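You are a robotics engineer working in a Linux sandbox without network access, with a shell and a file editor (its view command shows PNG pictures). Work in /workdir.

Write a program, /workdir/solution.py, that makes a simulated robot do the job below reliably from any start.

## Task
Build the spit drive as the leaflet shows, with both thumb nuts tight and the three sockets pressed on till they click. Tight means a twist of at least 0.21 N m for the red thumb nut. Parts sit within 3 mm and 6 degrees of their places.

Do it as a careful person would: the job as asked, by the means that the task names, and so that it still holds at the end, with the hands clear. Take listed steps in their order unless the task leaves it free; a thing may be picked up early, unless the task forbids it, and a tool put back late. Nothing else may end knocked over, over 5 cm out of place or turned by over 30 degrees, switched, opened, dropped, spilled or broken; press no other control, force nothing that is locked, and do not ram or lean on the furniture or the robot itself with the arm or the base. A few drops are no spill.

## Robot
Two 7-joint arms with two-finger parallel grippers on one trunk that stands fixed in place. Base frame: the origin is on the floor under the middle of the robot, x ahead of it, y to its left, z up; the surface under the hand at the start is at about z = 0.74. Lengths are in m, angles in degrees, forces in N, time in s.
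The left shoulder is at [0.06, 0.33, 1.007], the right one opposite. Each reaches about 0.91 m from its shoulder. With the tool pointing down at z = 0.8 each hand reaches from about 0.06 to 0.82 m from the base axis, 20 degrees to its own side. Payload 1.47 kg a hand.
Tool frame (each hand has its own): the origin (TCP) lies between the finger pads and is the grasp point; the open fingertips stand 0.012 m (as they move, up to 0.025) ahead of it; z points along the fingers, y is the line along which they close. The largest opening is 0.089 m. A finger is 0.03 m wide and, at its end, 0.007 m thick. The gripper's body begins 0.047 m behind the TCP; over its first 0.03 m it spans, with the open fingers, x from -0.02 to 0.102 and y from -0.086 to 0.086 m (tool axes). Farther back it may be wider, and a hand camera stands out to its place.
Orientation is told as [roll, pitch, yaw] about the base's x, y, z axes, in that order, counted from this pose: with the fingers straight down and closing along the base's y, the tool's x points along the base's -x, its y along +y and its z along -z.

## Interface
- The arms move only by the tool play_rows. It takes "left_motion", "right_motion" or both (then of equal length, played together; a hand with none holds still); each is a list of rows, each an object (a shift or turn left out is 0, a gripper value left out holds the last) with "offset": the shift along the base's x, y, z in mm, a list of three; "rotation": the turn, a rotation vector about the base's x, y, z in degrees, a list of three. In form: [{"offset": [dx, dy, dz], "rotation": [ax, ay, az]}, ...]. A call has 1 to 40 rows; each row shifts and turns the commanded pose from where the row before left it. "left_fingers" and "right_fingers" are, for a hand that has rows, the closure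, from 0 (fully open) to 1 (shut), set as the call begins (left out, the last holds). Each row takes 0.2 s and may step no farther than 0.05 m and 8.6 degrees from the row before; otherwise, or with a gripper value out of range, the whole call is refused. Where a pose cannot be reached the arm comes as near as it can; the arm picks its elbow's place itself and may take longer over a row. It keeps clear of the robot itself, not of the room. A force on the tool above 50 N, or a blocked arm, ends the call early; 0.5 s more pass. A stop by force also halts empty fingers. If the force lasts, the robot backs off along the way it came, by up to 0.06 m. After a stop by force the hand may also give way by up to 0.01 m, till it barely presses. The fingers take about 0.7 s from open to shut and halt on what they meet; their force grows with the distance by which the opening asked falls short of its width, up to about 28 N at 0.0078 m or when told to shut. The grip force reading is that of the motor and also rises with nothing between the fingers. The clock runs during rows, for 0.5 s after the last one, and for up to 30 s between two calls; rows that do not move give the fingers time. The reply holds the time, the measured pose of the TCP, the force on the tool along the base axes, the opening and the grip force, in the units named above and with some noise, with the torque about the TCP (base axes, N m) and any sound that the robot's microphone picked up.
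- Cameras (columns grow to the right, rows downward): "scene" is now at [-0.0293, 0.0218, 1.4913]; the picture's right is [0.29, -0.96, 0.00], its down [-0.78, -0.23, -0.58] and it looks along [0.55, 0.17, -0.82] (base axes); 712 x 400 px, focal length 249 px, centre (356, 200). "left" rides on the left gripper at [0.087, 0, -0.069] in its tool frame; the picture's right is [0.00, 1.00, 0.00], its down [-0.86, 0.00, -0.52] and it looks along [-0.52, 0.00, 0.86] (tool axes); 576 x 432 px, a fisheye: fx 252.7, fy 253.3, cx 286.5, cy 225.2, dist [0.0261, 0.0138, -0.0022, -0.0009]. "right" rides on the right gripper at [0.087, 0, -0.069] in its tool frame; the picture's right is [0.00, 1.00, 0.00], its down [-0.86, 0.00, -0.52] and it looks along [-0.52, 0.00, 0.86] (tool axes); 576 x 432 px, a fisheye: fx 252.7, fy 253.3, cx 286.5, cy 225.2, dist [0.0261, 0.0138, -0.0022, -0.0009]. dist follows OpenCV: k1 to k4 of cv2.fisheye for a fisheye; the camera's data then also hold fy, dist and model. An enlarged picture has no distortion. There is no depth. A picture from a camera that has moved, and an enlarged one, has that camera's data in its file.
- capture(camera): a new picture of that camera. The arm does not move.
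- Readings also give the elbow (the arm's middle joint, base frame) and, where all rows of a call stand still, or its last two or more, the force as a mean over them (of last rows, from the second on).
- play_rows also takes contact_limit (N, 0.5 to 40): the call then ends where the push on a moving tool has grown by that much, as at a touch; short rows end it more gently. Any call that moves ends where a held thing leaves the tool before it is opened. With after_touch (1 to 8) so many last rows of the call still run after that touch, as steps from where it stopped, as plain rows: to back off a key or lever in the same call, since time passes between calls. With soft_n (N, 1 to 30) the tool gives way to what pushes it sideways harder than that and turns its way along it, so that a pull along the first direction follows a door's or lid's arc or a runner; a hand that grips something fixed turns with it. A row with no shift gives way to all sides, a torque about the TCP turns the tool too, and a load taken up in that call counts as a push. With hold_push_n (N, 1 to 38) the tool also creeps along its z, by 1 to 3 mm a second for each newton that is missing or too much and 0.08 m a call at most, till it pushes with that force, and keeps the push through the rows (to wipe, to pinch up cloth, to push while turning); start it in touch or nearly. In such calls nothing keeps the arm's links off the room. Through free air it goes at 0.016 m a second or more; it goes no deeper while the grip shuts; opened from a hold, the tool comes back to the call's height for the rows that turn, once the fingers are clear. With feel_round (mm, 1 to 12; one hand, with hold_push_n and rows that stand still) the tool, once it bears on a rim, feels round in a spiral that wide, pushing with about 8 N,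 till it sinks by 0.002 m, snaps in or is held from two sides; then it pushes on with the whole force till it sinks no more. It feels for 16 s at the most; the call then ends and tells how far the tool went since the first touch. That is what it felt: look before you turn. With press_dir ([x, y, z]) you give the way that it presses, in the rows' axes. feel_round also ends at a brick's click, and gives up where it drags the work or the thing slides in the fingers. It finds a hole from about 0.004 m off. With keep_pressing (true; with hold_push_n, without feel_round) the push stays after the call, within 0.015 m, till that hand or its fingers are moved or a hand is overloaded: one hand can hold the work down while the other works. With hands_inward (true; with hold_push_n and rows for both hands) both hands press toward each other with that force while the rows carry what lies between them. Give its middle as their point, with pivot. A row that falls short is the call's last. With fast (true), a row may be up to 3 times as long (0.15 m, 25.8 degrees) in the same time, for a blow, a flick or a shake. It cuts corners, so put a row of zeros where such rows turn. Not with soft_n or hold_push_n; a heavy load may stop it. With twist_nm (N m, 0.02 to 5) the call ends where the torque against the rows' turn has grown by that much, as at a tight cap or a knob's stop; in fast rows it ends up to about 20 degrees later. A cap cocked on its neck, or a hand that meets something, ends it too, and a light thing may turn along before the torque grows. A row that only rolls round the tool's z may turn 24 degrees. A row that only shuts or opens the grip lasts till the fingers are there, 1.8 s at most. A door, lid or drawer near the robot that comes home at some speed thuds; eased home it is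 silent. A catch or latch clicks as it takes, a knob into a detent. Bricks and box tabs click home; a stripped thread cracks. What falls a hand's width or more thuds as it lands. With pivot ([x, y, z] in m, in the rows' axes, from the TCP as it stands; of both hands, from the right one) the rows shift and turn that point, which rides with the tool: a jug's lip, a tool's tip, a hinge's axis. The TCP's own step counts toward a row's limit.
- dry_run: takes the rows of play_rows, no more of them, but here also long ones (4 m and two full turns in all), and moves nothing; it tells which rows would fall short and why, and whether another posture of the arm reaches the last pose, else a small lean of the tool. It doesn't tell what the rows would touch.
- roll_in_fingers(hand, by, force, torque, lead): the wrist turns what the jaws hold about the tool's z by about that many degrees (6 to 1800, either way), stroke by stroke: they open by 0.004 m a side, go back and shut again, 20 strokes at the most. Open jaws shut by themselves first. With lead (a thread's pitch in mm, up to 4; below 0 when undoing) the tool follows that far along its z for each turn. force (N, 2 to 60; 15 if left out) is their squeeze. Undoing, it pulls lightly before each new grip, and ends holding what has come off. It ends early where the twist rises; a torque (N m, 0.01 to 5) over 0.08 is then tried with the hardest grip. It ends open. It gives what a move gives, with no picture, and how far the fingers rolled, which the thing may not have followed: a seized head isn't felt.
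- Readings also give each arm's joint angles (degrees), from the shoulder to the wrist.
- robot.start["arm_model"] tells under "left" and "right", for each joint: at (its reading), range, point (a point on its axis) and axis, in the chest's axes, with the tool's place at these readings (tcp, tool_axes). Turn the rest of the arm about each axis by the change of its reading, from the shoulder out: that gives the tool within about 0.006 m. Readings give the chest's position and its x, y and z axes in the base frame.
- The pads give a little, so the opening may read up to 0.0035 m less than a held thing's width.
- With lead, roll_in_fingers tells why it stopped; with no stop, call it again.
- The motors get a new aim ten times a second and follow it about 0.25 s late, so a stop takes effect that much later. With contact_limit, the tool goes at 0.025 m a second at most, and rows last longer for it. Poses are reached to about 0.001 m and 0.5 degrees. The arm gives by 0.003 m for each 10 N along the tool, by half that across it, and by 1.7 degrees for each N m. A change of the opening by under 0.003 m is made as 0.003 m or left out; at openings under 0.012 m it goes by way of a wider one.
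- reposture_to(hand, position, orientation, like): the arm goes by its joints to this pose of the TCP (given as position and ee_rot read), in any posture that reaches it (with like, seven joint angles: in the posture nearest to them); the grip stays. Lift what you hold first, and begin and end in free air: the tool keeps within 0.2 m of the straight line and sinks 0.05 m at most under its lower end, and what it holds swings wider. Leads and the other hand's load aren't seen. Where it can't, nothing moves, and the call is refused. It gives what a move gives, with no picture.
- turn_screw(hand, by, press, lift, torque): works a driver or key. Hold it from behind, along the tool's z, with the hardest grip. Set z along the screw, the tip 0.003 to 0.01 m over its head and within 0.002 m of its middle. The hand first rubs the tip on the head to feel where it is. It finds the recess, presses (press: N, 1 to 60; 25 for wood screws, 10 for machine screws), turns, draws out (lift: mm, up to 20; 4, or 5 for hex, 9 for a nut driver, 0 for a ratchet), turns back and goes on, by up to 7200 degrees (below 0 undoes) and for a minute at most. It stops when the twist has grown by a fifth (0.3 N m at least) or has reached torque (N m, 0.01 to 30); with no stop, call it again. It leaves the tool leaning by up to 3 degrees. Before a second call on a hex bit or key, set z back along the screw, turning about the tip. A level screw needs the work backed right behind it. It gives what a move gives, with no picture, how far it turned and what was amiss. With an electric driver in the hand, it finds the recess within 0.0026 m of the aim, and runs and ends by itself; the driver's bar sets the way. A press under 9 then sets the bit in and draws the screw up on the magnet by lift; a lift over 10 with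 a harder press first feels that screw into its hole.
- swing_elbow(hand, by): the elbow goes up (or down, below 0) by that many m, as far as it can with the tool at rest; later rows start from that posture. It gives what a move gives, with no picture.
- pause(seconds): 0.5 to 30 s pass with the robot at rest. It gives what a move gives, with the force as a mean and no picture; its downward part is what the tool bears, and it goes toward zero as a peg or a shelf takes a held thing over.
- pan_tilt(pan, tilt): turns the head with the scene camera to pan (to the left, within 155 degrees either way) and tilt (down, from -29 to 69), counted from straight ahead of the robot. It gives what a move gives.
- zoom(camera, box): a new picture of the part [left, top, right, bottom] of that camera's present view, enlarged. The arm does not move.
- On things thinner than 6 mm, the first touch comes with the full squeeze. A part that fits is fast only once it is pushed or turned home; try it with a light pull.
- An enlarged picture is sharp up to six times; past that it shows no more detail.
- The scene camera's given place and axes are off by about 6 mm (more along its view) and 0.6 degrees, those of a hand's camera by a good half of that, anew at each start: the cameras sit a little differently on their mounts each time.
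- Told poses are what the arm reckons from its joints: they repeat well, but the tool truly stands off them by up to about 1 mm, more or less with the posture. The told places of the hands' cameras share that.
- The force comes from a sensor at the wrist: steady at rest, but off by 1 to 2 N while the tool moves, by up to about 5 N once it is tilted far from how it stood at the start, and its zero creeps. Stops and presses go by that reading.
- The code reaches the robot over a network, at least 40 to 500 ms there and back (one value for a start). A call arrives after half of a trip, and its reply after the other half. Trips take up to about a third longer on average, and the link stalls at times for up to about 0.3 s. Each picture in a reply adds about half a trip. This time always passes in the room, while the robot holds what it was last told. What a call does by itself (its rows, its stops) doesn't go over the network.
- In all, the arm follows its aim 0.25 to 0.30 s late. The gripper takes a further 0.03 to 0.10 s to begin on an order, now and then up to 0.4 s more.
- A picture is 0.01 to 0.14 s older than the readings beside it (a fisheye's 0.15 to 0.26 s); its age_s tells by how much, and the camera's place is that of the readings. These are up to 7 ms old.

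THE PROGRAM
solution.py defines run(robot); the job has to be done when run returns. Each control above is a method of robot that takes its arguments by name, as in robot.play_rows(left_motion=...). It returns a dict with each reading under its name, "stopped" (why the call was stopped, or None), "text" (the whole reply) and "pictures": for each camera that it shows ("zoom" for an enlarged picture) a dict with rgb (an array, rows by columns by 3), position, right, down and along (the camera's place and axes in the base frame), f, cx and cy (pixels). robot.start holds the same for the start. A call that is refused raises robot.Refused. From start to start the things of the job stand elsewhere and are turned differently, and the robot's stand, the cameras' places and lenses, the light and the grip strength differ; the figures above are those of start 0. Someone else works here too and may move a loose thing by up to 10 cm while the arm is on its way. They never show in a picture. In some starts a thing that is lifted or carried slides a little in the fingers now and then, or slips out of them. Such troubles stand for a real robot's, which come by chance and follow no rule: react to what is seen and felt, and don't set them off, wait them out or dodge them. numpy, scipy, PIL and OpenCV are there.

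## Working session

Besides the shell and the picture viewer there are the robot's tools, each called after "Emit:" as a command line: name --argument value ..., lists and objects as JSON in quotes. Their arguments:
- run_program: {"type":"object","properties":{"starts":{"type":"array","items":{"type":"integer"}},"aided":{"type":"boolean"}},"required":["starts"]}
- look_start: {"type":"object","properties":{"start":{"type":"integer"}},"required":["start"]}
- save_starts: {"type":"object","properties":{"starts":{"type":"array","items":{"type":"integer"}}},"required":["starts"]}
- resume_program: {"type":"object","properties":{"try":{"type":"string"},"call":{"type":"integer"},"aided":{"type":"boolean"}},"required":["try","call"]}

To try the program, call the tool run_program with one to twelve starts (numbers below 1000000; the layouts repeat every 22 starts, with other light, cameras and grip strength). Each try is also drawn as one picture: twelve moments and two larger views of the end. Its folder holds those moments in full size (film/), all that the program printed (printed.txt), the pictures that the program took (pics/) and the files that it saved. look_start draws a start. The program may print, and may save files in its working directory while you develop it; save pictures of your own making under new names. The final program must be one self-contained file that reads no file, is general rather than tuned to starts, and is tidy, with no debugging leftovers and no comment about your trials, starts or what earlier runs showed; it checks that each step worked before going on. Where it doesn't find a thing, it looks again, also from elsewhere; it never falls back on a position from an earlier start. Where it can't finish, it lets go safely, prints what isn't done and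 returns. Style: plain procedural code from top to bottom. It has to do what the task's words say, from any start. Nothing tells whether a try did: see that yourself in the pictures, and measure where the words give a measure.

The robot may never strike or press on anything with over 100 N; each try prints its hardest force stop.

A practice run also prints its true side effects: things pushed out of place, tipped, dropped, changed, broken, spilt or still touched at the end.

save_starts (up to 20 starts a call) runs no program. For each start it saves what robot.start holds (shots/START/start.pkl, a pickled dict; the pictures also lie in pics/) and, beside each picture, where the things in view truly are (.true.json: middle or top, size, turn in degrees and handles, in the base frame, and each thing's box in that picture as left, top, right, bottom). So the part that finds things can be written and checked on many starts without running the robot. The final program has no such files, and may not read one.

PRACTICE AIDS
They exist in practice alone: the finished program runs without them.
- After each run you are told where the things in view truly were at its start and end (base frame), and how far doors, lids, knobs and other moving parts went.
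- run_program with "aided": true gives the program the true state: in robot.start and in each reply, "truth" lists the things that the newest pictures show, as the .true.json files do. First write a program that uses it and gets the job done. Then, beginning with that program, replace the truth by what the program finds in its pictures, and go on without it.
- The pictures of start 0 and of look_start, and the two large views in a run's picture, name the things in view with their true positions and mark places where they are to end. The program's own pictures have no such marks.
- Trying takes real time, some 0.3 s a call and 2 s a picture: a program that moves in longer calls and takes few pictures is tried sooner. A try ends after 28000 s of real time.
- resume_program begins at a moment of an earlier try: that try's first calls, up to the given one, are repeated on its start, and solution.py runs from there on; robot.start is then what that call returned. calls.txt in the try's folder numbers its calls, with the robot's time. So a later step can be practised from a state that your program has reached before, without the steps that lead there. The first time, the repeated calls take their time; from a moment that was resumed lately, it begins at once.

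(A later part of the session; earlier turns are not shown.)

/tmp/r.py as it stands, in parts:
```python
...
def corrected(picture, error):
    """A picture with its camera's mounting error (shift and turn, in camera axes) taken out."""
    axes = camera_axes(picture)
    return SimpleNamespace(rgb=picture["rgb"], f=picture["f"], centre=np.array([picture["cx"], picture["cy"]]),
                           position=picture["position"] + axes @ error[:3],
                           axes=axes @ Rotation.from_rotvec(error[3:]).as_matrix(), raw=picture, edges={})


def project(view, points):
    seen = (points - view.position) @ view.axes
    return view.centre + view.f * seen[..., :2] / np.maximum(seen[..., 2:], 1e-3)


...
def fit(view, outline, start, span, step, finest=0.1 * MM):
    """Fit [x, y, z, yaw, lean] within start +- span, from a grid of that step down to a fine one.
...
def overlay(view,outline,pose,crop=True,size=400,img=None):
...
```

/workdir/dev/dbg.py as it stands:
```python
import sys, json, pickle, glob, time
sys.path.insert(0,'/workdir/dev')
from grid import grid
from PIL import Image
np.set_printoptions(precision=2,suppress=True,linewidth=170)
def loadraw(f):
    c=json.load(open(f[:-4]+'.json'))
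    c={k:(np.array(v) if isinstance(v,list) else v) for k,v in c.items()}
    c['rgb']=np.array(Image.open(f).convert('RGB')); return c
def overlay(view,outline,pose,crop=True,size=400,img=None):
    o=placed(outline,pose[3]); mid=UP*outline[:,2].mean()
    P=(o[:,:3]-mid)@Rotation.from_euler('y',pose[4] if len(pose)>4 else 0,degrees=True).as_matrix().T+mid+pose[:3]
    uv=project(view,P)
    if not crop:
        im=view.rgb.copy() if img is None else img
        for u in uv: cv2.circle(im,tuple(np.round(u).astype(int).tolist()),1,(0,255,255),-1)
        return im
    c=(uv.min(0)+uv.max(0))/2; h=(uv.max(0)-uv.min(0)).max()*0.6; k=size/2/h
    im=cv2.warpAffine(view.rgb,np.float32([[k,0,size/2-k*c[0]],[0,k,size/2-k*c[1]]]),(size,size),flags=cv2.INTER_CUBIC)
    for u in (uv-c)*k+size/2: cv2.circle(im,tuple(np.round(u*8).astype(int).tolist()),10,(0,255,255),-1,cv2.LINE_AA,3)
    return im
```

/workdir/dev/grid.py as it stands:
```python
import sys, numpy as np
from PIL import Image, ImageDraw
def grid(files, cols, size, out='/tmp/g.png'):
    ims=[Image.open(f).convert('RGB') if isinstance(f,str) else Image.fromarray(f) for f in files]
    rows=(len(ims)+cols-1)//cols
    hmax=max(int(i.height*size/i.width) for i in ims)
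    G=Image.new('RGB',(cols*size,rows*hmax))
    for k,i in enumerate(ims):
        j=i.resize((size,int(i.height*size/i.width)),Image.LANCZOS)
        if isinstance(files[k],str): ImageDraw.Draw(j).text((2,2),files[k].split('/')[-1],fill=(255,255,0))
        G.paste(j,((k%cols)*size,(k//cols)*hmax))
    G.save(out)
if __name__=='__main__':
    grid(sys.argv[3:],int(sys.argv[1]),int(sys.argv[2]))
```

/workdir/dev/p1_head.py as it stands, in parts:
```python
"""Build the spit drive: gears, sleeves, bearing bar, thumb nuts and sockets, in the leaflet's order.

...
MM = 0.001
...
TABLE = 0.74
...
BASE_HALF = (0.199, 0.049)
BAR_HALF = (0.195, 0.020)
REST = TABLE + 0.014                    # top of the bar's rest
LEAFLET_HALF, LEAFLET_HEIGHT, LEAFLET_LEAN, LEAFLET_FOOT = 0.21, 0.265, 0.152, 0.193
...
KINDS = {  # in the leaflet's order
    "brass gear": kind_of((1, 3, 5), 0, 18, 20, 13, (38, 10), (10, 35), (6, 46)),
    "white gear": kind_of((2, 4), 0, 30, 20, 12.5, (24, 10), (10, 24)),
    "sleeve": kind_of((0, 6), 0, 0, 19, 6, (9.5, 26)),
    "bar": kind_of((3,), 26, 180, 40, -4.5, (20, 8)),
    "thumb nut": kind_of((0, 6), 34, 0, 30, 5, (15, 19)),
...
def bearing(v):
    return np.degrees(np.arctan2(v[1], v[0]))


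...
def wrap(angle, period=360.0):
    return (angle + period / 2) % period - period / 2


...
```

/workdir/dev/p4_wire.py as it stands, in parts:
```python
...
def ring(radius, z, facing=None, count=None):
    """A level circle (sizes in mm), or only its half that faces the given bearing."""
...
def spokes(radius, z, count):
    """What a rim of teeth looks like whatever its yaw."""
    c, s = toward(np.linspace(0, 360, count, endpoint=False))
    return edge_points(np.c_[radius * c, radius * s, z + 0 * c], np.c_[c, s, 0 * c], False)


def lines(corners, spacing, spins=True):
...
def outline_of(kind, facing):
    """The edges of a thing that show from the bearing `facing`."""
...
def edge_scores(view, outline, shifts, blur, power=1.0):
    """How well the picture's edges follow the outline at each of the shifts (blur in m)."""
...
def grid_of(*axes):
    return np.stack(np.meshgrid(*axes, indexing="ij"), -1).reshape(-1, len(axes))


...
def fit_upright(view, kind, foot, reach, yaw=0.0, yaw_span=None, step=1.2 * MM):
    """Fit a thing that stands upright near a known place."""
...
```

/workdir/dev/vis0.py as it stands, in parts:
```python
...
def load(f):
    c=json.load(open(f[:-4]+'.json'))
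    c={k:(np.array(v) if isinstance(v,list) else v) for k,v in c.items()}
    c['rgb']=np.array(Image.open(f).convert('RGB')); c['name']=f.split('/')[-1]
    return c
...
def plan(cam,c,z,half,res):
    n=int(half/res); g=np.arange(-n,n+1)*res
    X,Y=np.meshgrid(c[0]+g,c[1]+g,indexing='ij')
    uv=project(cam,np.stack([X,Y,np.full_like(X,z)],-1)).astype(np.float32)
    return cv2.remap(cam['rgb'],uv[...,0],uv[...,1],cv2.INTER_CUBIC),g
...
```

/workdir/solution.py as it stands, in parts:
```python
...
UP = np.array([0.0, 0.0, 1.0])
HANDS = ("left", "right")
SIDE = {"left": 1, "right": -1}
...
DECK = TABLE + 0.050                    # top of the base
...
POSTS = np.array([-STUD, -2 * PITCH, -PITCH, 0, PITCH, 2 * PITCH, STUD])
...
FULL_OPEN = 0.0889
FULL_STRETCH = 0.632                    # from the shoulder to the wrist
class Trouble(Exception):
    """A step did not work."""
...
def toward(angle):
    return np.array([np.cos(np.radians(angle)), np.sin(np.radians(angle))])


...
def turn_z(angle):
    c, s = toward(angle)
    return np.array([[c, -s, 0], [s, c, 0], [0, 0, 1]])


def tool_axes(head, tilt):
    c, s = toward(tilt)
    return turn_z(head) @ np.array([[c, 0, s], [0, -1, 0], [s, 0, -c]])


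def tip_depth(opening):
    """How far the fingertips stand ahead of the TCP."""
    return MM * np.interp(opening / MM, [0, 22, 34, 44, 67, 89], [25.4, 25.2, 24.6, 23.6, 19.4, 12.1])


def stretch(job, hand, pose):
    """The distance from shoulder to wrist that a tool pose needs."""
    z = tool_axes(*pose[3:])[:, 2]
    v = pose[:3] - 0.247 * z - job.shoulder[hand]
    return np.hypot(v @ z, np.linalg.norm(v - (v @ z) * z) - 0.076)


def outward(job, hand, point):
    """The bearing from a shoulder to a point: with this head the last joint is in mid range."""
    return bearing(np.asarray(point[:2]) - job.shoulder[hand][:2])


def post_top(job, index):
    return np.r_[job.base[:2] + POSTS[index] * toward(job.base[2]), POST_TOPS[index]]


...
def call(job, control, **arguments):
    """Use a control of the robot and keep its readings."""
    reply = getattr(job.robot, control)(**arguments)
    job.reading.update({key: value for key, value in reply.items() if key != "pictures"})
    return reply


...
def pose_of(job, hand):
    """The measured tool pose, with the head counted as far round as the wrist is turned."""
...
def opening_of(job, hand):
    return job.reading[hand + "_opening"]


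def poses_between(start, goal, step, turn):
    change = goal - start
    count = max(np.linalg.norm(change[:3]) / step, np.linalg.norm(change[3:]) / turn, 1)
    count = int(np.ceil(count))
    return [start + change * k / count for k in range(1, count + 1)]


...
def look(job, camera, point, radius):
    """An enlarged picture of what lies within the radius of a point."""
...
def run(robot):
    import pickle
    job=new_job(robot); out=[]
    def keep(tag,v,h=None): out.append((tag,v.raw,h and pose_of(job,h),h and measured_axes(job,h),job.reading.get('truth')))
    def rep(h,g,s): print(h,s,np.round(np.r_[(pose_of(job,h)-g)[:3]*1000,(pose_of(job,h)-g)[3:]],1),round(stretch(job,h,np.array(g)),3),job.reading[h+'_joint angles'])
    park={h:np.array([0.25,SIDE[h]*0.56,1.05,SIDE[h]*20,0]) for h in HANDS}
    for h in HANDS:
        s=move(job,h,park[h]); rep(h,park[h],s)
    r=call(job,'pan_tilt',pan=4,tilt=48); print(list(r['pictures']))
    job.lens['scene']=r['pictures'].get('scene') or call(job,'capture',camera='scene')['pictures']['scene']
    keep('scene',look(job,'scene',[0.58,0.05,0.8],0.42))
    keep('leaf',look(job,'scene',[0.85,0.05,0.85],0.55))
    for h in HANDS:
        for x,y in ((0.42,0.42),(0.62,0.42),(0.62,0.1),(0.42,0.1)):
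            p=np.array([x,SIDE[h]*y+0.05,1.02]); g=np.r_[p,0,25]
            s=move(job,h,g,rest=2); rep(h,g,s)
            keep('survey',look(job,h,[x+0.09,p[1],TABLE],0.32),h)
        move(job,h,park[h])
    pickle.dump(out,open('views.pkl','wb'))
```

```bash
cd /workdir; cat > /tmp/t3.py <<'E'
ims=[]
for f in ('012_start4','012_start18'):
    V=pickle.load(open(f'runs/{f}/views.pkl','rb'))
    T={}
    for tag,raw,pose,axes,truth in V:
        for t in truth or []:
            if t['name']=='large brass gear': T[tuple(t['centre'])]=t
    for tag,raw,pose,axes,truth in V[2:4]:
        v=corrected(raw,np.zeros(6))
        for t in T.values():
            k='brass gear'; foot=np.r_[t['centre'][:2],TABLE]
            uv=project(v,foot)
            if (uv<20).any() or uv[0]>v.rgb.shape[1]-20 or uv[1]>v.rgb.shape[0]-20: continue
            q,s=fit_upright(v,k,foot,0.008); print(q,s,wrap(q[3]-t['yaw'],18))
            ims.append(overlay(v,outline_of(k,bearing(v.position-foot)),q))
grid(ims[:8],4,400)
E
cat dev/p1_head.py dev/p3_cam.py dev/p4_wire.py dev/dbg.py /tmp/t3.py > /tmp/r.py; time python3 /tmp/r.py
```

```text
[0.56 0.28 0.74 5.43 0.  ] 0.27411374 0.43051589527722456
[0.39 0.6  0.74 7.64 0.  ] 0.24485818 -0.3633370222664105
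[0.35 0.42 0.74 2.55 0.  ] 0.36988866 -0.45444567408881653
[0.56 0.28 0.74 4.58 0.  ] 0.37222987 -0.41800221335984133
[0.39 0.59 0.74 7.98 0.  ] 0.25594017 -0.023929778811584868
[0.77 0.43 0.74 5.94 0.  ] 0.3609314 -0.06037323954053875
[0.87 0.52 0.74 7.13 0.  ] 0.40415376 0.12755211255135634
[ 0.58  0.43  0.74 11.2   0.  ] 0.23068443 0.2004390340092641
[  0.77   0.43   0.74 -11.54   0.  ] 0.26861006 0.4601537225359067
[  0.87   0.52   0.74 -11.03   0.  ] 0.28202933 -0.03073541228185661
[ 0.58  0.43  0.74 10.86  0.  ] 0.36861998 -0.1389682094455651
real	0m2.003s
user	0m2.052s
sys	0m0.159s
```

View /tmp/g.png

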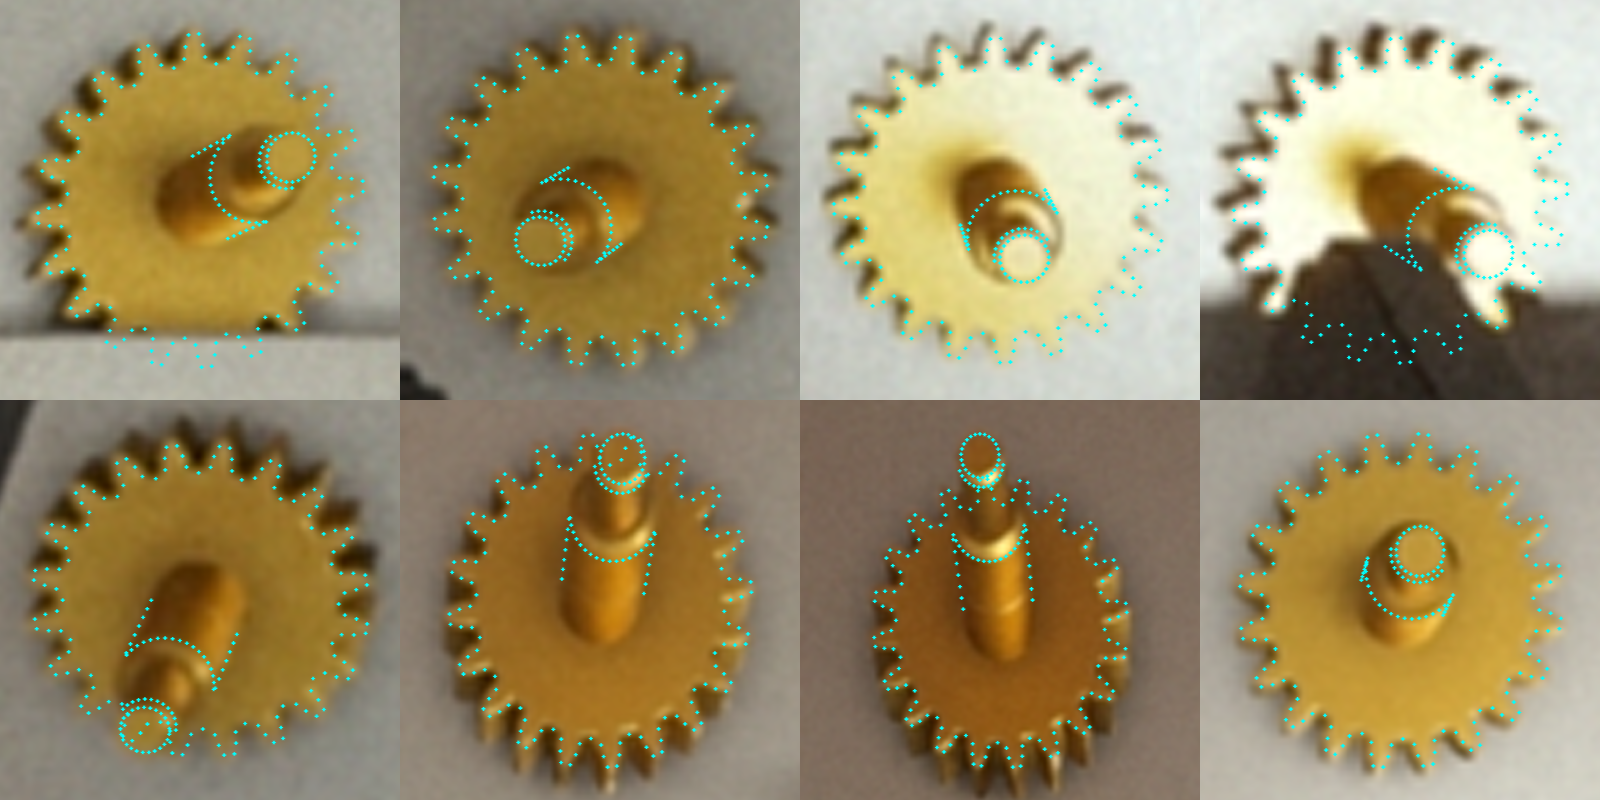

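```bash
cd /workdir; cat > dev/p5_find.py <<'E'
# ---------------------------------------------------------------- finding things

def in_picture(view, points, border):
    pixels = project(view, points)
    return np.all((pixels > border) & (pixels < np.array(view.rgb.shape[1::-1]) - 1 - border), axis=-1)


def colour_at(view, points):
    columns, rows = np.clip(project(view, points).round().astype(int), 0, np.array(view.rgb.shape[1::-1]) - 1).T
    return np.median(view.rgb[rows, columns], axis=0) + 1


def has_colour(view, kind, foot):
    """Whether the top face there, against the table round it, has that kind's colour."""
    radius, top = KINDS[kind].tiers[0] / MM
    face = colour_at(view, ring((0.58 if "gear" in kind else 0.76) * radius, top)[:, :3] + foot)
    red, green, blue = face / colour_at(view, ring(radius + 20, 0)[:, :3] + foot)
    if kind == "brass gear":
        return blue < 0.8 * green and green > 0.65 * red
    if kind == "thumb nut":
        return green < 0.75 * red and blue > 0.7 * green
    return 0.82 < blue / red < 1.22 and (green < 0.72) == (kind == "socket")


def rough_outline(kind):
    """The edges of a thing that look the same from all sides and at any yaw."""
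    return np.vstack({"brass gear": [spokes(34.5, 10, 50)],
                      "white gear": [spokes(20.5, 10, 24), ring(9.8, 24, count=12), ring(4.7, 24, count=12)],
                      "thumb nut": [ring(14.7, 17, count=24), ring(4.5, 19, count=12)],
                      "socket": [ring(13.5, 30, count=24), ring(13.5, 2, count=12)],
                      "sleeve": [ring(9.5, 25, count=18), ring(4.7, 26, count=18)]}[kind])


def spot(view, xs, ys, z, open_ground):
    """The loose parts that stand upright at the height z in a picture, where open_ground(points) holds."""
    places = grid_of(xs, ys, [z])
    searched = in_picture(view, places, 12) & open_ground(places)
    found = []
    for kind, least in SPOTTED.items():
        scores = np.zeros(len(places), np.float32)
        if searched.any():
            scores[searched] = edge_scores(view, rough_outline(kind), places[searched], 1.2 * MM)
        highest = cv2.dilate(scores.reshape(len(xs), len(ys)), np.ones((15, 15))).ravel()
        peaks = np.flatnonzero((scores == highest) & (scores > 0.1))
        for place in places[peaks[np.argsort(-scores[peaks])][:12]]:
            if any(np.linalg.norm(place - other.foot) < KINDS[other.kind].radius + 6 * MM for other in found):
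                continue
            pose, quality = fit_upright(view, kind, place, 4 * MM)
            if DEBUG is not None: DEBUG.append((kind, pose, quality, scores[(places == place).all(1)][0], has_colour(view, kind, pose[:3])))
            if quality > least and has_colour(view, kind, pose[:3]):
                found.append(SimpleNamespace(kind=kind, foot=pose[:3], yaw=pose[3], quality=quality, post=None))
    return found
E
cat > /tmp/t3.py <<'E'
SPOTTED={"brass gear":0.17,"white gear":0.5,"thumb nut":0.55,"socket":0.6,"sleeve":0.48}
NAME={"large brass gear":"brass gear","small white gear":"white gear","spacer sleeve":"sleeve","red thumb nut":"thumb nut","black spit socket":"socket"}
ims=[]; rows=[]
for f,by in (('012_start4',0.15),('012_start18',0.2)):
    V=pickle.load(open(f'runs/{f}/views.pkl','rb'))
    T={}
    for tag,raw,pose,axes,truth in V:
        for t in truth or []:
            if t['name'] in NAME: T[tuple(t['centre'])]=t
    for tag,raw,pose,axes,truth in V:
        v=corrected(raw,np.zeros(6)); DEBUG=[]
        t0=time.time()
        F=spot(v,np.arange(0.2,0.95,0.002),np.arange(by-0.62,by+0.62,0.002),TABLE,lambda p: np.ones(len(p),bool))
        im=v.rgb.copy()
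        for p in F:
            u=tuple(project(v,p.foot).astype(int).tolist()); cv2.putText(im,f"{p.kind[:2]}{p.quality:.2f}",u,0,0.6,(0,0,255),2)
        ims.append(im)
        for k,pose,q,s,c in DEBUG:
            d=[(np.hypot(*(np.array(t['centre'][:2])-pose[:2])),NAME[t['name']]) for t in T.values()]
            dd,kk=min(d); rows.append((k,dd<0.016 and kk==k,bool(c),round(float(q),2),round(float(s),2),np.round(pose[:2],2).tolist(),f[-2:],tag))
        print(f,tag,len(F),round(time.time()-t0,1))
for k in SPOTTED:
    print(k,'true',sorted((r[3],r[4],int(r[2])) for r in rows if r[0]==k and r[1])[:12])
    print(k,'false',sorted((r[3:] for r in rows if r[0]==k and not r[1] and r[2]),reverse=True)[:6])
grid(ims[2:10]+ims[12:16],4,400)
E
cat dev/p1_head.py dev/p3_cam.py dev/p4_wire.py dev/p5_find.py dev/dbg.py /tmp/t3.py > /tmp/r.py; time python3 /tmp/r.py
```

```text
012_start4 scene 9 1.3
012_start4 leaf 2 1.3
012_start4 survey 4 1.4
012_start4 survey 3 1.3
012_start4 survey 6 1.4
012_start4 survey 11 1.4
012_start4 survey 6 1.0
012_start4 survey 4 1.1
012_start4 survey 5 1.4
012_start4 survey 10 1.3
012_start18 scene 7 1.3
012_start18 leaf 4 1.2
012_start18 survey 3 1.6
012_start18 survey 4 1.3
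012_start18 survey 10 1.5
012_start18 survey 7 1.5
012_start18 survey 6 1.2
012_start18 survey 5 1.2
012_start18 survey 10 1.5
012_start18 survey 9 1.5
brass gear true [(0.37, 0.37, 0)]
brass gear false []
white gear true [(0.59, 0.44, 1), (0.59, 0.46, 1), (0.64, 0.57, 1), (0.65, 0.62, 1), (0.66, 0.53, 1), (0.67, 0.56, 1), (0.68, 0.63, 1), (0.69, 0.51, 1), (0.71, 0.5, 1), (0.71, 0.65, 1), (0.73, 0.61, 1), (0.74, 0.6, 1)]
white gear false [(0.46, 0.36, [0.87, 0.02], 't4', 'survey'), (0.43, 0.35, [0.88, 0.14], 't4', 'survey'), (0.41, 0.29, [0.52, -0.16], 't4', 'survey'), (0.4, 0.4, [0.35, -0.03], 't4', 'survey'), (0.4, 0.36, [0.61, 0.4], 't4', 'survey'), (0.39, 0.34, [0.43, 0.39], 't4', 'survey')]
thumb nut true [(0.61, 0.49, 1), (0.69, 0.72, 1), (0.74, 0.77, 1), (0.79, 0.73, 1), (0.82, 0.69, 1), (0.82, 0.84, 1), (0.83, 0.8, 1), (0.89, 0.81, 1), (0.9, 0.83, 1), (0.9, 0.85, 1), (0.9, 0.86, 1), (0.9, 0.88, 1)]
thumb nut false [(0.69, 0.67, [0.88, 0.01], 't4', 'survey'), (0.66, 0.55, [0.89, 0.14], 't4', 'survey'), (0.4, 0.46, [0.69, 0.11], 't4', 'leaf'), (0.38, 0.46, [0.75, 0.01], 't4', 'survey'), (0.29, 0.37, [0.51, -0.02], 't4', 'survey'), (0.28, 0.51, [0.89, 0.09], 't4', 'scene')]
socket true [(0.33, 0.41, 1), (0.33, 0.5, 1), (0.36, 0.35, 1), (0.42, 0.42, 1), (0.48, 0.45, 1), (0.58, 0.53, 1), (0.81, 0.77, 1), (0.83, 0.74, 1), (0.83, 0.75, 1), (0.84, 0.72, 1), (0.84, 0.73, 1), (0.84, 0.73, 1)]
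socket false [(0.55, 0.51, [0.58, -0.28], '18', 'survey'), (0.52, 0.6, [0.52, 0.05], '18', 'survey'), (0.51, 0.5, [0.58, -0.26], '18', 'survey'), (0.48, 0.6, [0.68, -0.07], '18', 'survey'), (0.48, 0.51, [0.47, -0.15], '18', 'survey'), (0.44, 0.45, [0.4, 0.15], 't4', 'survey')]
sleeve true [(0.54, 0.64, 1), (0.6, 0.7, 1), (0.61, 0.71, 1), (0.62, 0.64, 1), (0.64, 0.71, 1), (0.67, 0.88, 1), (0.69, 0.73, 1), (0.7, 0.66, 0), (0.7, 0.7, 1), (0.7, 0.8, 1), (0.71, 0.75, 1), (0.72, 0.72, 1)]
sleeve false [(0.66, 0.63, [0.46, 0.36], '18', 'survey'), (0.66, 0.61, [0.48, 0.17], 't4', 'survey'), (0.63, 0.78, [0.4, -0.3], '18', 'survey'), (0.6, 0.64, [0.68, 0.11], '18', 'survey'), (0.6, 0.63, [0.48, 0.1], 't4', 'survey'), (0.59, 0.69, [0.21, -0.09], 't4', 'survey')]
real	0m28.651s
user	0m36.983s
sys	0m0.403s
```

View /tmp/g.png

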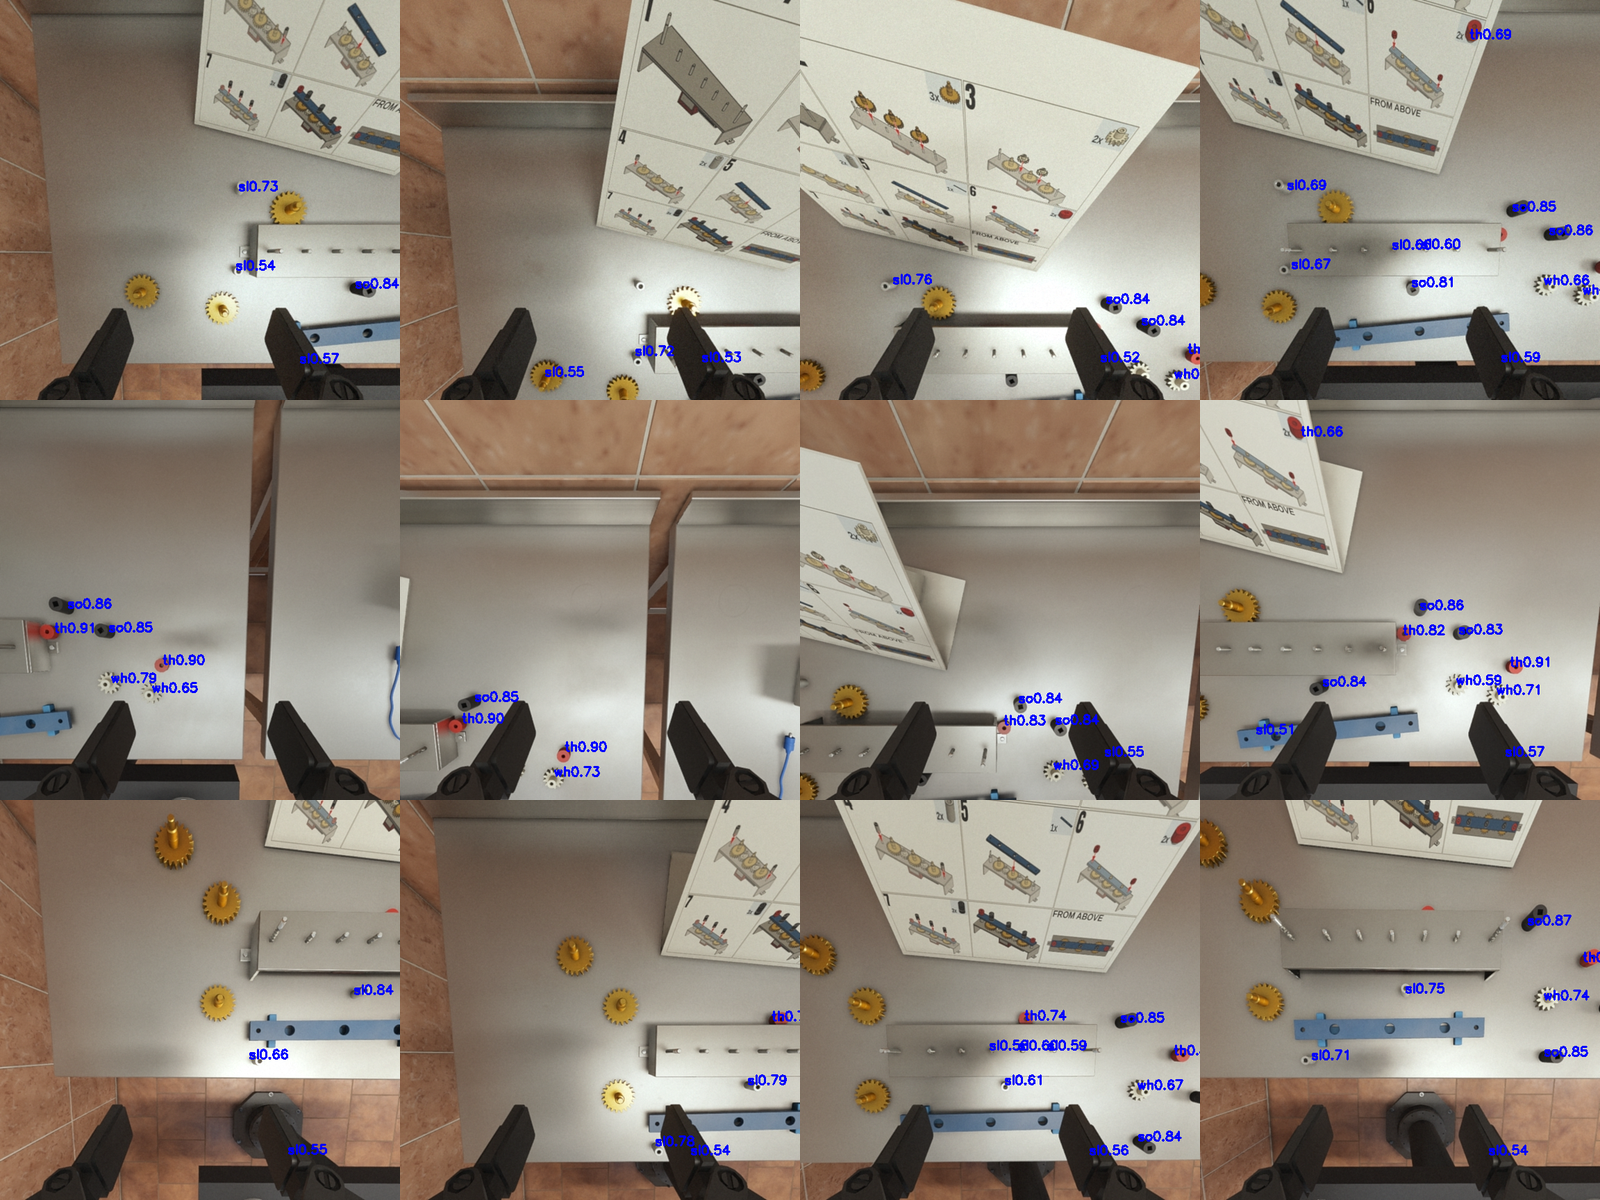

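```bash
cd /workdir; python3 - <<'E'
import pickle,json,glob,numpy as np
for s in range(20):
    d=pickle.load(open(f'shots/{s}/start.pkl','rb'))
    print(s,np.round(d['left_position'],2),np.round(d['left_ee_rot']),np.round(d['left_joint angles']).astype(int),'|',np.round(d['right_position'],2),np.round(d['right_ee_rot']),np.round(d['right_joint angles']).astype(int),np.round(d['chest position'],3))
E
```

```text
0 [0.36 0.15 1.11] [0. 0. 0.] [  63  -26  -24  117  -10   88 -138] | [ 0.44 -0.14  1.04] [0. 0. 0.] [  60  -11  -30  115   -6   75 -148] [0.    0.    1.007]
1 [0.44 0.13 1.04] [0. 0. 0.] [  53  -10  -23  114   -4   75 -149] | [ 0.4  -0.24  1.11] [-0.  0.  0.] [  78  -37  -42  116  -24   93 -139] [ 0.    -0.     1.007]
2 [0.44 0.13 1.05] [-0.  0.  0.] [  53  -10  -23  114   -4   76 -149] | [ 0.37 -0.28  1.11] [ 0. -0.  0.] [  74  -49  -39  121  -28   99 -138] [ 0.    -0.     1.007]
3 [0.41 0.22 1.03] [0. 0. 0.] [  83  -38  -50  126  -28   82 -136] | [ 0.44 -0.14  1.04] [0. 0. 0.] [  84  -17  -51  116  -14   76 -142] [-0.    -0.     1.007]
4 [0.36 0.15 1.09] [0. 0. 0.] [  56  -26  -19  120   -8   85 -141] | [ 0.38 -0.1   1.07] [0. 0. 0.] [  46  -16   -8  116   -2   80 -142] [-0.     0.     1.007]
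5 [0.46 0.26 1.02] [0. 0. 0.] [  75  -27  -55  121  -22   76 -151] | [ 0.44 -0.16  1.05] [ 0. -0. -0.] [  86  -23  -51  116  -18   79 -140] [-0.    -0.     1.007]
6 [0.45 0.24 1.04] [ 0.  0. -0.] [  71  -26  -47  120  -19   79 -150] | [ 0.42 -0.19  1.03] [-0.  0. -0.] [  81  -29  -49  124  -22   78 -139] [-0.     0.     1.007]
7 [0.35 0.18 1.11] [ 0.  0. -0.] [  52  -31  -18  120   -9   90 -143] | [ 0.36 -0.15  1.13] [-0.  0.  0.] [  64  -25  -24  112  -10   91 -138] [0.    0.    1.007]
8 [0.46 0.07 1.03] [ 0.  0. -0.] [  28   -1    5  108    0   73 -147] | [ 0.41 -0.34  1.07] [ 0.  0. -0.] [-65 -40  45 123  27  88 151] [-0.    -0.     1.007]
9 [0.38 0.26 1.07] [0. 0. 0.] [  67  -40  -38  126  -24   88 -143] | [ 0.51 -0.08  1.07] [0. 0. 0.] [   6    8   25   90   -4   82 -149] [-0.    -0.     1.007]
10 [0.42 0.19 1.05] [-0. -0. -0.] [  39  -19  -15  122   -5   77 -155] | [ 0.41 -0.21  1.07] [0. 0. 0.] [  79  -33  -45  119  -23   86 -139] [-0.    -0.     1.007]
11 [0.46 0.27 1.03] [ 0. -0.  0.] [  71  -27  -53  121  -22   77 -153] | [ 0.45 -0.12  1.03] [0. 0. 0.] [  36   -7   -7  114   -1   74 -150] [-0.     0.     1.007]
12 [0.41 0.21 1.07] [0. 0. 0.] [  38  -21  -15  120   -5   81 -156] | [ 0.44 -0.22  1.09] [ 0.  0. -0.] [  97  -40  -56  110  -32   94 -134] [0.    0.    1.007]
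13 [0.38 0.1  1.1 ] [ 0. -0.  0.] [  51  -17  -12  112   -4   84 -141] | [ 0.41 -0.21  1.08] [0. 0. 0.] [  79  -34  -44  118  -23   88 -140] [-0.     0.     1.007]
14 [0.38 0.1  1.12] [0. 0. 0.] [  50  -16  -12  109   -3   87 -141] | [ 0.41 -0.21  1.08] [ 0. -0.  0.] [  79  -32  -45  117  -22   87 -139] [-0.     0.     1.007]
15 [0.41 0.22 1.06] [0. 0. 0.] [  37  -23  -16  124   -6   79 -156] | [ 0.36 -0.15  1.09] [0. 0. 0.] [  59  -26  -21  120   -9   85 -140] [-0.    -0.     1.007]
16 [0.36 0.16 1.1 ] [0. 0. 0.] [  61  -28  -23  119  -10   87 -139] | [ 0.36 -0.15  1.12] [0. 0. 0.] [  64  -26  -24  114  -11   90 -138] [0.    0.    1.007]
17 [0.36 0.15 1.09] [0. 0. 0.] [  63  -28  -24  120  -11   85 -138] | [ 0.44 -0.14  1.03] [0. 0. 0.] [  84  -18  -51  117  -15   75 -141] [ 0.    -0.     1.007]
18 [0.37 0.13 1.11] [0. 0. 0.] [  61  -22  -21  113   -8   88 -139] | [ 0.37 -0.14  1.13] [ 0.  0. -0.] [  63  -24  -23  112   -9   90 -139] [-0.     0.     1.007]
19 [0.43 0.17 1.08] [0. 0. 0.] [  39  -16  -14  115   -4   81 -154] | [ 0.42 -0.19  1.06] [-0.  0.  0.] [  82  -30  -48  119  -22   82 -139] [-0.     0.     1.007]
```

```bash
cd /workdir
cat > dev/p5_room.py <<'E'
# ---------------------------------------------------------------- room for the gripper

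def box(pose, xs, ys):
    corners = np.array([[xs[0], ys[0]], [xs[1], ys[0]], [xs[1], ys[1]], [xs[0], ys[1]]])
    return pose[:2] + corners @ turn_z(pose[2])[:2, :2].T


def disc(centre, radius):
    return centre[:2] + radius * toward(np.arange(0, 360, 15)).T


def height_map(job, parts, apart=(9, 9)):
    """How high the fixtures and these parts stand, without the round things at the point `apart`."""
    def around(half):
        return -half, half

    blocks = [(DECK, box(job.base, *map(around, BASE_HALF))),
              (TABLE + 0.007, box(job.base, around(BASE_HALF[0] + 0.021), around(0.012)))]
    blocks += [(REST + 0.004, box(job.rest, end + np.array(around(0.007)), around(0.035))) for end in around(0.146)]
    blocks += [(TABLE + (up + 0.04) * LEAFLET_HEIGHT,
                box(job.leaflet, around(LEAFLET_HALF), (-LEAFLET_FOOT, -up * LEAFLET_LEAN)))
               for up in np.linspace(0, 1, 26)]
    rounds = [(post_top(job, post), 0.004, 0) for post in range(len(POSTS))]
    for part in parts:
        if part.kind == "bar":
            blocks.append((part.foot[2] + 0.008, box(np.r_[part.foot[:2], part.yaw], *map(around, BAR_HALF))))
        else:
            rounds += [(part.foot, radius, top) for radius, top in KINDS[part.kind].tiers]
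    blocks += [(foot[2] + top, disc(foot, radius)) for foot, radius, top in rounds if distance(foot, apart) > 0.004]
    heights = np.full(MAP_SHAPE, TABLE, np.float32)
    for top, corners in sorted(blocks, key=lambda block: block[0]):
        cells = ((corners - MAP_CORNER) / MAP_CELL)[:, ::-1]
        cv2.fillConvexPoly(heights, (16 * cells).round().astype(np.int32), float(top), shift=4)
    return heights


def widened(heights, margin):
    size = 2 * round(margin / MAP_CELL) + 1
    return cv2.dilate(heights, cv2.getStructuringElement(cv2.MORPH_ELLIPSE, (size, size)))


def height_at(heights, points):
    cells = np.clip(((points[..., :2] - MAP_CORNER) / MAP_CELL).round().astype(int), 0, np.array(MAP_SHAPE) - 1)
    return heights[cells[..., 0], cells[..., 1]]


def gripper_points(opening):
    """Points on the gripper's skin, in the tool frame."""
    half, tip = opening / 2 / MM, tip_depth(opening) / MM
    finger = [(0, tip - 41), (0, tip), (7, tip), (7, tip - 8), (14, tip - 12), (16, tip - 41), (48, -46), (48, -75)]
    points = [lines([[x, side * (half + y), z] for y, z in finger], 5)[:, :3]
              for side in (-1, 1) for x in (-16, -8, 0, 8, 16)]
    for sizes in (((-22, 22, 6), (-52, 52, 12), (-47, -100, 3)), ((22, 105, 10), (-18, 18, 5), (-62, -100, 2)),
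                  ((-57, -22, 5), (-30, 30, 7), (-84, -123, 2)), ((-60, 60, 4), (-60, 60, 4), (-150, -300, 4))):
        points.append(MM * grid_of(*(np.linspace(*size) for size in sizes)))
    return np.vstack(points)


def gap_under(heights, points, pose):
    """How far the tool's points could sink from that pose before one touches."""
    points = pose[:3] + points @ tool_axes(*pose[3:]).T
    return (points[:, 2] - height_at(heights, points)).min()


def hovering(pose):
    return np.r_[pose[:2], HOVER, pose[3:]]


def vantage(job, hand, point, z, turn=0.0, tilt=0.0):
    """A pose over a point, or as near it as the arm reaches, with the head turned from outward."""
    out = outward(job, hand, point)
    pose = np.r_[point[:2], z, out + turn, tilt]
    while stretch(job, hand, pose) > FULL_STRETCH - 0.005:
        pose[:2] -= 0.005 * toward(out)
    return pose


def travel(job, hand, goal, **options):
    """Bring a hand from one pose in free air to another, round the leaflet; the other hand makes way."""
    if job.busy not in (None, hand):
        park(job)
    job.busy = hand
    start = pose_of(job, hand)
    points = gripper_points(max(opening_of(job, hand), options.get("opening", 0)))
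    if job.held:
        points = np.vstack([points, job.held.points])
    routes = [[goal]] + [[np.r_[pose[0] - back, pose[1], max(pose[2], z), pose[3:]] for pose in (start, goal)] + [goal]
                         for back, z in ((0.04, HOVER), (0.1, HOVER), (0.18, HOVER), (0.28, HOVER), (0.15, 1.08))]
    heights = height_map(job, job.parts)
    for margin in (0.02, 0.008, 0.002):
        wide = widened(heights, margin)
        for route in routes:
            poses = [pose for a, b in zip([start] + route, route) for pose in poses_between(a, b, 0.015, 6)]
            if all(gap_under(wide, points, pose) > 0.004 and stretch(job, hand, pose) < FULL_STRETCH + 0.004
                   for pose in poses):
                return go(job, hand, *route, **options)
    raise Trouble("there is no free way for the hand")


def park(job):
    if job.busy:
        travel(job, job.busy, PARKED[job.busy])
        job.busy = None


# ---------------------------------------------------------------- choosing grips

def grip_pose(kind, foot, head, tilt):
    """The tool pose that holds an upright part, with the fingertips as low as that kind allows."""
    cosine, sine = toward(tilt)
    height = KINDS[kind].floor + tip_depth(KINDS[kind].width) * cosine + 0.016 * sine
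    return np.r_[foot + height * UP, head, tilt]


def station_costs(job, part, foot, heads, turn):
    """For each hand, tilt and head, how awkward it is to hold the part at a place; inf where it can't be."""
    heights = height_map(job, [other for other in job.parts if other is not part], foot)
    maps = [(cost, widened(heights, margin)) for margin, cost in ((0.012, 0), (0.006, 10), (0.003, 25), (0, 80))]
    points = gripper_points(KINDS[part.kind].width + PLAY)
    costs = np.full((len(HANDS), len(TILTS), len(heads)), np.inf)
    for t, h in np.ndindex(costs.shape[1:]):
        pose = grip_pose(part.kind, foot, heads[h], TILTS[t])
        tight = next((cost for cost, wide in maps if gap_under(wide, points, pose) > MM), np.inf)
        for index, hand in enumerate(HANDS):
            wrist = wrap(heads[h] - outward(job, hand, foot))
            reach = stretch(job, hand, hovering(pose))
            if abs(wrist) <= WRIST_RANGE and reach <= FULL_STRETCH:
                costs[index, t, h] = tight + 0.06 * abs(wrist - turn) + 0.5 * TILTS[t] + 200 * max(reach - 0.6, 0)
    return costs


def plan_move(job, part, goal, goal_yaw, turn, hands=HANDS):
    """The least awkward way for one hand to take a part to a goal; `turn` is the head it likes best."""
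    period = KINDS[part.kind].period or 6
    steps = np.arange(0, 360, 6)
    heads = part.yaw + steps, part.yaw + wrap(goal_yaw - part.yaw, period) + steps
    taking, putting = (station_costs(job, part, foot, options, turn) for foot, options in zip((part.foot, goal), heads))
    if part.kind == "bar":
        taking[..., steps % 180 > 0] = np.inf
    best = SimpleNamespace(cost=np.inf)
    for hand in hands:
        index = HANDS.index(hand)
        outs = outward(job, hand, part.foot), outward(job, hand, goal)
        first, last = (out + wrap(options - out) for out, options in zip(outs, heads))
        costs = taking[index][:, :, None] + putting[index][:, None, :] + 0.03 * abs(last - first[:, None])
        costs += 0.03 * abs(first - pose_of(job, hand)[3])[:, None] + 4 * (hand != job.busy)
        costs[:, (steps - steps[:, None]) % period > 0] = np.inf
        t, i, j = np.unravel_index(costs.argmin(), costs.shape)
        if costs[t, i, j] < best.cost:
            best = SimpleNamespace(cost=costs[t, i, j], hand=hand, take=grip_pose(part.kind, part.foot, first[i], TILTS[t]),
                                   put=grip_pose(part.kind, goal, last[j], TILTS[t]), goal=goal, yaw=goal_yaw)
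    return best


def free_places(job, part):
    """Places on the table with room round them, amid the things that are known to stand on it."""
    known = np.vstack([job.ground, box(job.base, *[(-half, half) for half in BASE_HALF]), job.leaflet[:2], job.rest[:2]])
    places = grid_of(np.arange(0.2, 0.9, 0.02), np.arange(-0.7, 0.7, 0.02), [TABLE])
    wide = widened(height_map(job, [other for other in job.parts if other is not part]), KINDS[part.kind].radius + 0.025)
    return places[(Delaunay(known).find_simplex(places[:, :2]) >= 0) & (height_at(wide, places) < TABLE + MM)]


def plan_relay(job, part, goal, goal_yaw, turn):
    """The first of two moves that take a part to a goal by way of the table."""
    places = free_places(job, part)
    farther = np.max([np.linalg.norm(places[:, :2] - job.shoulder[hand][:2], axis=1) for hand in HANDS], axis=0)
    best, tried = SimpleNamespace(cost=np.inf), [part.foot]
    others = [other for other in job.parts if other is not part]
    for place in places[np.argsort(farther)]:
        if len(tried) > 6 or min(distance(place, other) for other in tried) < 0.07:
            continue
        tried.append(place)
        first = plan_move(job, part, place, part.yaw, turn)
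        later = SimpleNamespace(**{**vars(job), "parts": others})
        first.cost += plan_move(later, SimpleNamespace(kind=part.kind, foot=place, yaw=part.yaw), goal, goal_yaw, turn).cost
        best = min(best, first, key=lambda plan: plan.cost)
    return best


E
cat > dev/p6_find.py <<'E'
# ---------------------------------------------------------------- finding things

def colour_at(view, points):
    columns, rows = np.clip(project(view, points).round().astype(int), 0, np.array(view.rgb.shape[1::-1]) - 1).T
    return np.median(view.rgb[rows, columns], axis=0) + 1


def has_colour(view, kind, foot):
    """Whether the top face there, against the table round it, has that kind's colour."""
    radius, top = KINDS[kind].tiers[0] / MM
    face = colour_at(view, ring((0.58 if "gear" in kind else 0.76) * radius, top)[:, :3] + foot)
    red, green, blue = face / colour_at(view, ring(radius + 20, 0)[:, :3] + foot)
    if kind == "brass gear":
        return blue < 0.85 * green and green > 0.65 * red and face[2] < 0.8 * face[0]
    if kind == "thumb nut":
        return green < 0.75 * red and blue > 0.7 * green
    dark = green < 0.72 or face[1] < 0.55 * np.median(view.rgb[::8, ::8, 1])
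    return 0.8 < blue / red < 1.35 and face[2] < 1.25 * face[0] and dark == (kind == "socket")


def rough_outline(kind):
    """The edges of a thing that look the same from all sides and at any yaw."""
    return np.vstack({"brass gear": [ring(35, 8, count=40)],
                      "white gear": [spokes(20.5, 10, 24), ring(9.8, 24, count=12), ring(4.7, 24, count=12)],
                      "thumb nut": [ring(14.7, 17, count=24), ring(4.5, 19, count=12)],
                      "socket": [ring(13.5, 30, count=24), ring(13.5, 2, count=12)],
                      "sleeve": [ring(9.5, 25, count=18), ring(4.7, 26, count=18)]}[kind])


def in_sight(view, heights, feet, height):
    """Whether things of that height could stand at the feet with their tops in the picture."""
    tops = feet + height * UP
    rays = tops[:, None] + (np.linspace(0, 0.9, 120) ** 2)[:, None] * (view.position - tops)[:, None]
    blocked = (rays[..., 2] < height_at(heights, rays)).any(1) | (height_at(heights, feet) > feet[:, 2] + MM)
    return in_picture(view, tops, 10) & ~blocked


def spot(job, view, fixed):
    """The loose parts that a picture shows standing on the table."""
    xs, ys = job.base[0] + np.arange(-0.4, 0.4, 2 * MM), job.base[1] + np.arange(-0.66, 0.66, 2 * MM)
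    places = grid_of(xs, ys, [TABLE])
    shown = in_picture(view, places + 0.015 * UP, 10)
    found = []
    for kind, least in SPOTTED.items():
        if not free_posts(job, kind) or not shown.any():
            continue
        scores = np.zeros(len(places), np.float32)
        scores[shown] = edge_scores(view, rough_outline(kind), places[shown], (3.5 if kind == "brass gear" else 1.2) * MM)
        highest = cv2.dilate(scores.reshape(len(xs), len(ys)), np.ones((15, 15))).ravel()
        peaks = np.flatnonzero((scores == highest) & (scores > 0.3))
        peaks = places[peaks[np.argsort(-scores[peaks])][:60]]
        for place in peaks[in_sight(view, fixed, peaks, KINDS[kind].tiers[0, 1])][:10]:
            if any(distance(place, other.foot) < KINDS[other.kind].radius + 6 * MM for other in found):
                continue
            pose, quality = fit_upright(view, kind, place, 5 * MM)
            if quality > least and has_colour(view, kind, pose[:3]):
                found.append(SimpleNamespace(kind=kind, foot=pose[:3], yaw=pose[3], quality=quality, post=None))
    return found


def loose(job, kind):
    return [part for part in job.parts if part.kind == kind and part.post is None]


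def free_posts(job, kind):
    taken = [part.post for part in job.parts if part.kind == kind]
    return [post for post in KINDS[kind].posts if post not in taken]


def notice(job, view):
    """Bring the list of loose parts up to date with a picture."""
    fixed = widened(height_map(job, [part for part in job.parts if part.post is not None or part.kind == "bar"]), 4 * MM)
    found = spot(job, view, fixed)
    for kind in SPOTTED:
        known = loose(job, kind)
        for part in known:
            if in_sight(view, fixed, part.foot[None], KINDS[kind].height)[0]:
                part.quality *= 0.6
        for new in (part for part in found if part.kind == kind):
            old = next((part for part in known if distance(part.foot, new.foot) < 0.018), None)
            if old:
                vars(old).update(vars(new))
            else:
                job.parts.append(new)
        wanted = len(free_posts(job, kind)) - bool(job.held and job.held.part.kind == kind)
        for part in sorted(loose(job, kind), key=lambda part: -part.quality)[wanted:]:
            forget(job, part)
    job.ground += [part.foot[:2] for part in found if part.quality > 0.7]


def forget(job, part):
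    job.parts = [other for other in job.parts if other is not part]


def scan(job, hand, ahead, aside, turn=0.0):
    """Look down at the table from over a place that is given from the base."""
    point = np.r_[job.base[:2] + (ahead, aside), TABLE]
    pose = vantage(job, hand, point, 1.03, turn - outward(job, hand, point) / 2, 22)
    travel(job, hand, pose, opening=FULL_OPEN, rest=2)
    notice(job, look(job, hand, np.r_[pose[:2] + 0.08 * toward(pose[3]), TABLE], 0.3))


def scene_view(job, point, radius):
    """Turn the head to a point and enlarge what lies round it."""
    ray = np.asarray(point) - job.lens["scene"]["position"]
    call(job, "pan_tilt", pan=float(bearing(ray)), tilt=float(min(np.degrees(np.arctan2(-ray[2], np.hypot(*ray[:2]))), 68)))
    job.lens["scene"] = call(job, "capture", camera="scene")["pictures"]["scene"]
    return look(job, "scene", point, radius)


def search(job, kind):
    """Look for missing parts from ever other places, with the head and then with the hands."""
    def complete():
        return len(loose(job, kind)) >= len(free_posts(job, kind))

    if not complete():
        park(job)
    for aside in (0, 0.35, -0.35):
        if not complete():
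            notice(job, scene_view(job, np.r_[job.base[:2] + (-0.04, aside), TABLE], 0.33))
    for ahead, aside, turn in SEARCH_PLACES:
        if not complete():
            scan(job, "left" if job.base[1] + aside > 0 else "right", ahead, aside, turn)


def find_fixture(job, kind, z, least, guesses):
    """Find the base, the leaflet or the bar with the head camera; returns x, y and yaw."""
    for x, y, radius in guesses:
        view = scene_view(job, [x, y, z + 0.1 * (kind == "leaflet")], radius)
        span = [0.45 * radius, 0.55 * radius, 0, 8 if kind == "base" else 32, 0]
        pose, quality = fit(view, outline_of(kind, 180), [x, y, z, 90, 0], span, (3 if kind == "base" else 6) * MM, 0.5 * MM)
        if quality > least:
            return pose[[0, 1, 3]]
    raise Trouble(f"the {kind} is not to be seen")


def find_bar(job):
    x, y = job.base[:2]
    pose = find_fixture(job, "bar", REST, 0.55, [(x - 0.14, y, 0.4), (x - 0.1, y + 0.25, 0.4), (x - 0.1, y - 0.25, 0.4)])
    job.rest = pose
    job.parts.append(SimpleNamespace(kind="bar", foot=np.r_[pose[:2], REST], yaw=pose[2], quality=1.0, post=None))


def find_fixtures(job):
    job.base = find_fixture(job, "base", DECK, 0.36, [(0.57, 0.05, 0.42), (0.57, 0.25, 0.36), (0.57, -0.15, 0.36),
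                                                      (0.7, 0.05, 0.36), (0.42, 0.05, 0.36)])
    x, y = job.base[:2]
    job.leaflet = find_fixture(job, "leaflet", TABLE, 0.6, [(x + 0.22, y, 0.5), (x + 0.22, y + 0.25, 0.5),
                                                            (x + 0.22, y - 0.25, 0.5)])
    find_bar(job)


def sight_posts(job, view, reach):
    """The posts that a picture shows, each with the pixel of its top."""
    sightings = []
    for post in range(len(POSTS)):
        top = post_top(job, post)
        if in_picture(view, top, 30):
            pose, quality = fit_upright(view, "stud" if post in KINDS["sleeve"].posts else "pin", top, reach, step=0.7 * MM)
            if quality > 0.55:
                sightings.append((view.raw, post, project(view, pose[:3])))
    return sightings


def calibrate(job, hand):
    """See the posts from several sides: that tells both how the hand's camera sits and where the base is."""
    def misses(values):
        trial = SimpleNamespace(base=values[6:])
        pixels = [project(corrected(picture, values[:6]), post_top(trial, post)) - pixel for picture, post, pixel in sightings]
        return np.r_[np.ravel(pixels), 0.5 * values[:3] / 0.003, 0.5 * values[3:6] / 0.006]

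    sightings = []
    for count, (turn, z) in enumerate(((-115, 0.96), (-40, 0.885), (40, 0.96), (115, 0.885),
                                       (75, 0.92), (0, 0.92), (-75, 0.92)), 1):
        target = post_top(job, 3 + 2 * SIDE[hand] * (1 if count % 2 else 0.5).__round__())
        travel(job, hand, vantage(job, hand, target, z, turn * SIDE[hand]), opening=FULL_OPEN, rest=2)
        sightings += sight_posts(job, look(job, hand, target, 0.11), 0.02)
        if count < 4 or len(sightings) < 10:
            continue
        solved = least_squares(misses, np.r_[np.zeros(6), job.base], loss="soft_l1", x_scale=[MM] * 8 + [0.2])
        solved = least_squares(misses, solved.x, loss="cauchy", x_scale=[MM] * 8 + [0.2])
        if np.mean(np.linalg.norm(solved.fun[:-6].reshape(-1, 2), axis=1) < 2) > 0.75:
            job.camera_error[hand] = solved.x[:6]
            return solved.x[6:]
    raise Trouble(f"the {hand} camera does not make out the base's pins")


E
python3 - <<'E'
s=open('/workdir/dev/p6_find.py').read()
s=s.replace("target = post_top(job, 3 + 2 * SIDE[hand] * (1 if count % 2 else 0.5).__round__())","target = post_top(job, 3 + SIDE[hand] * (1 + count % 2))")
open('/workdir/dev/p6_find.py','w').write(s)
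E
```

```text
(no output)
```

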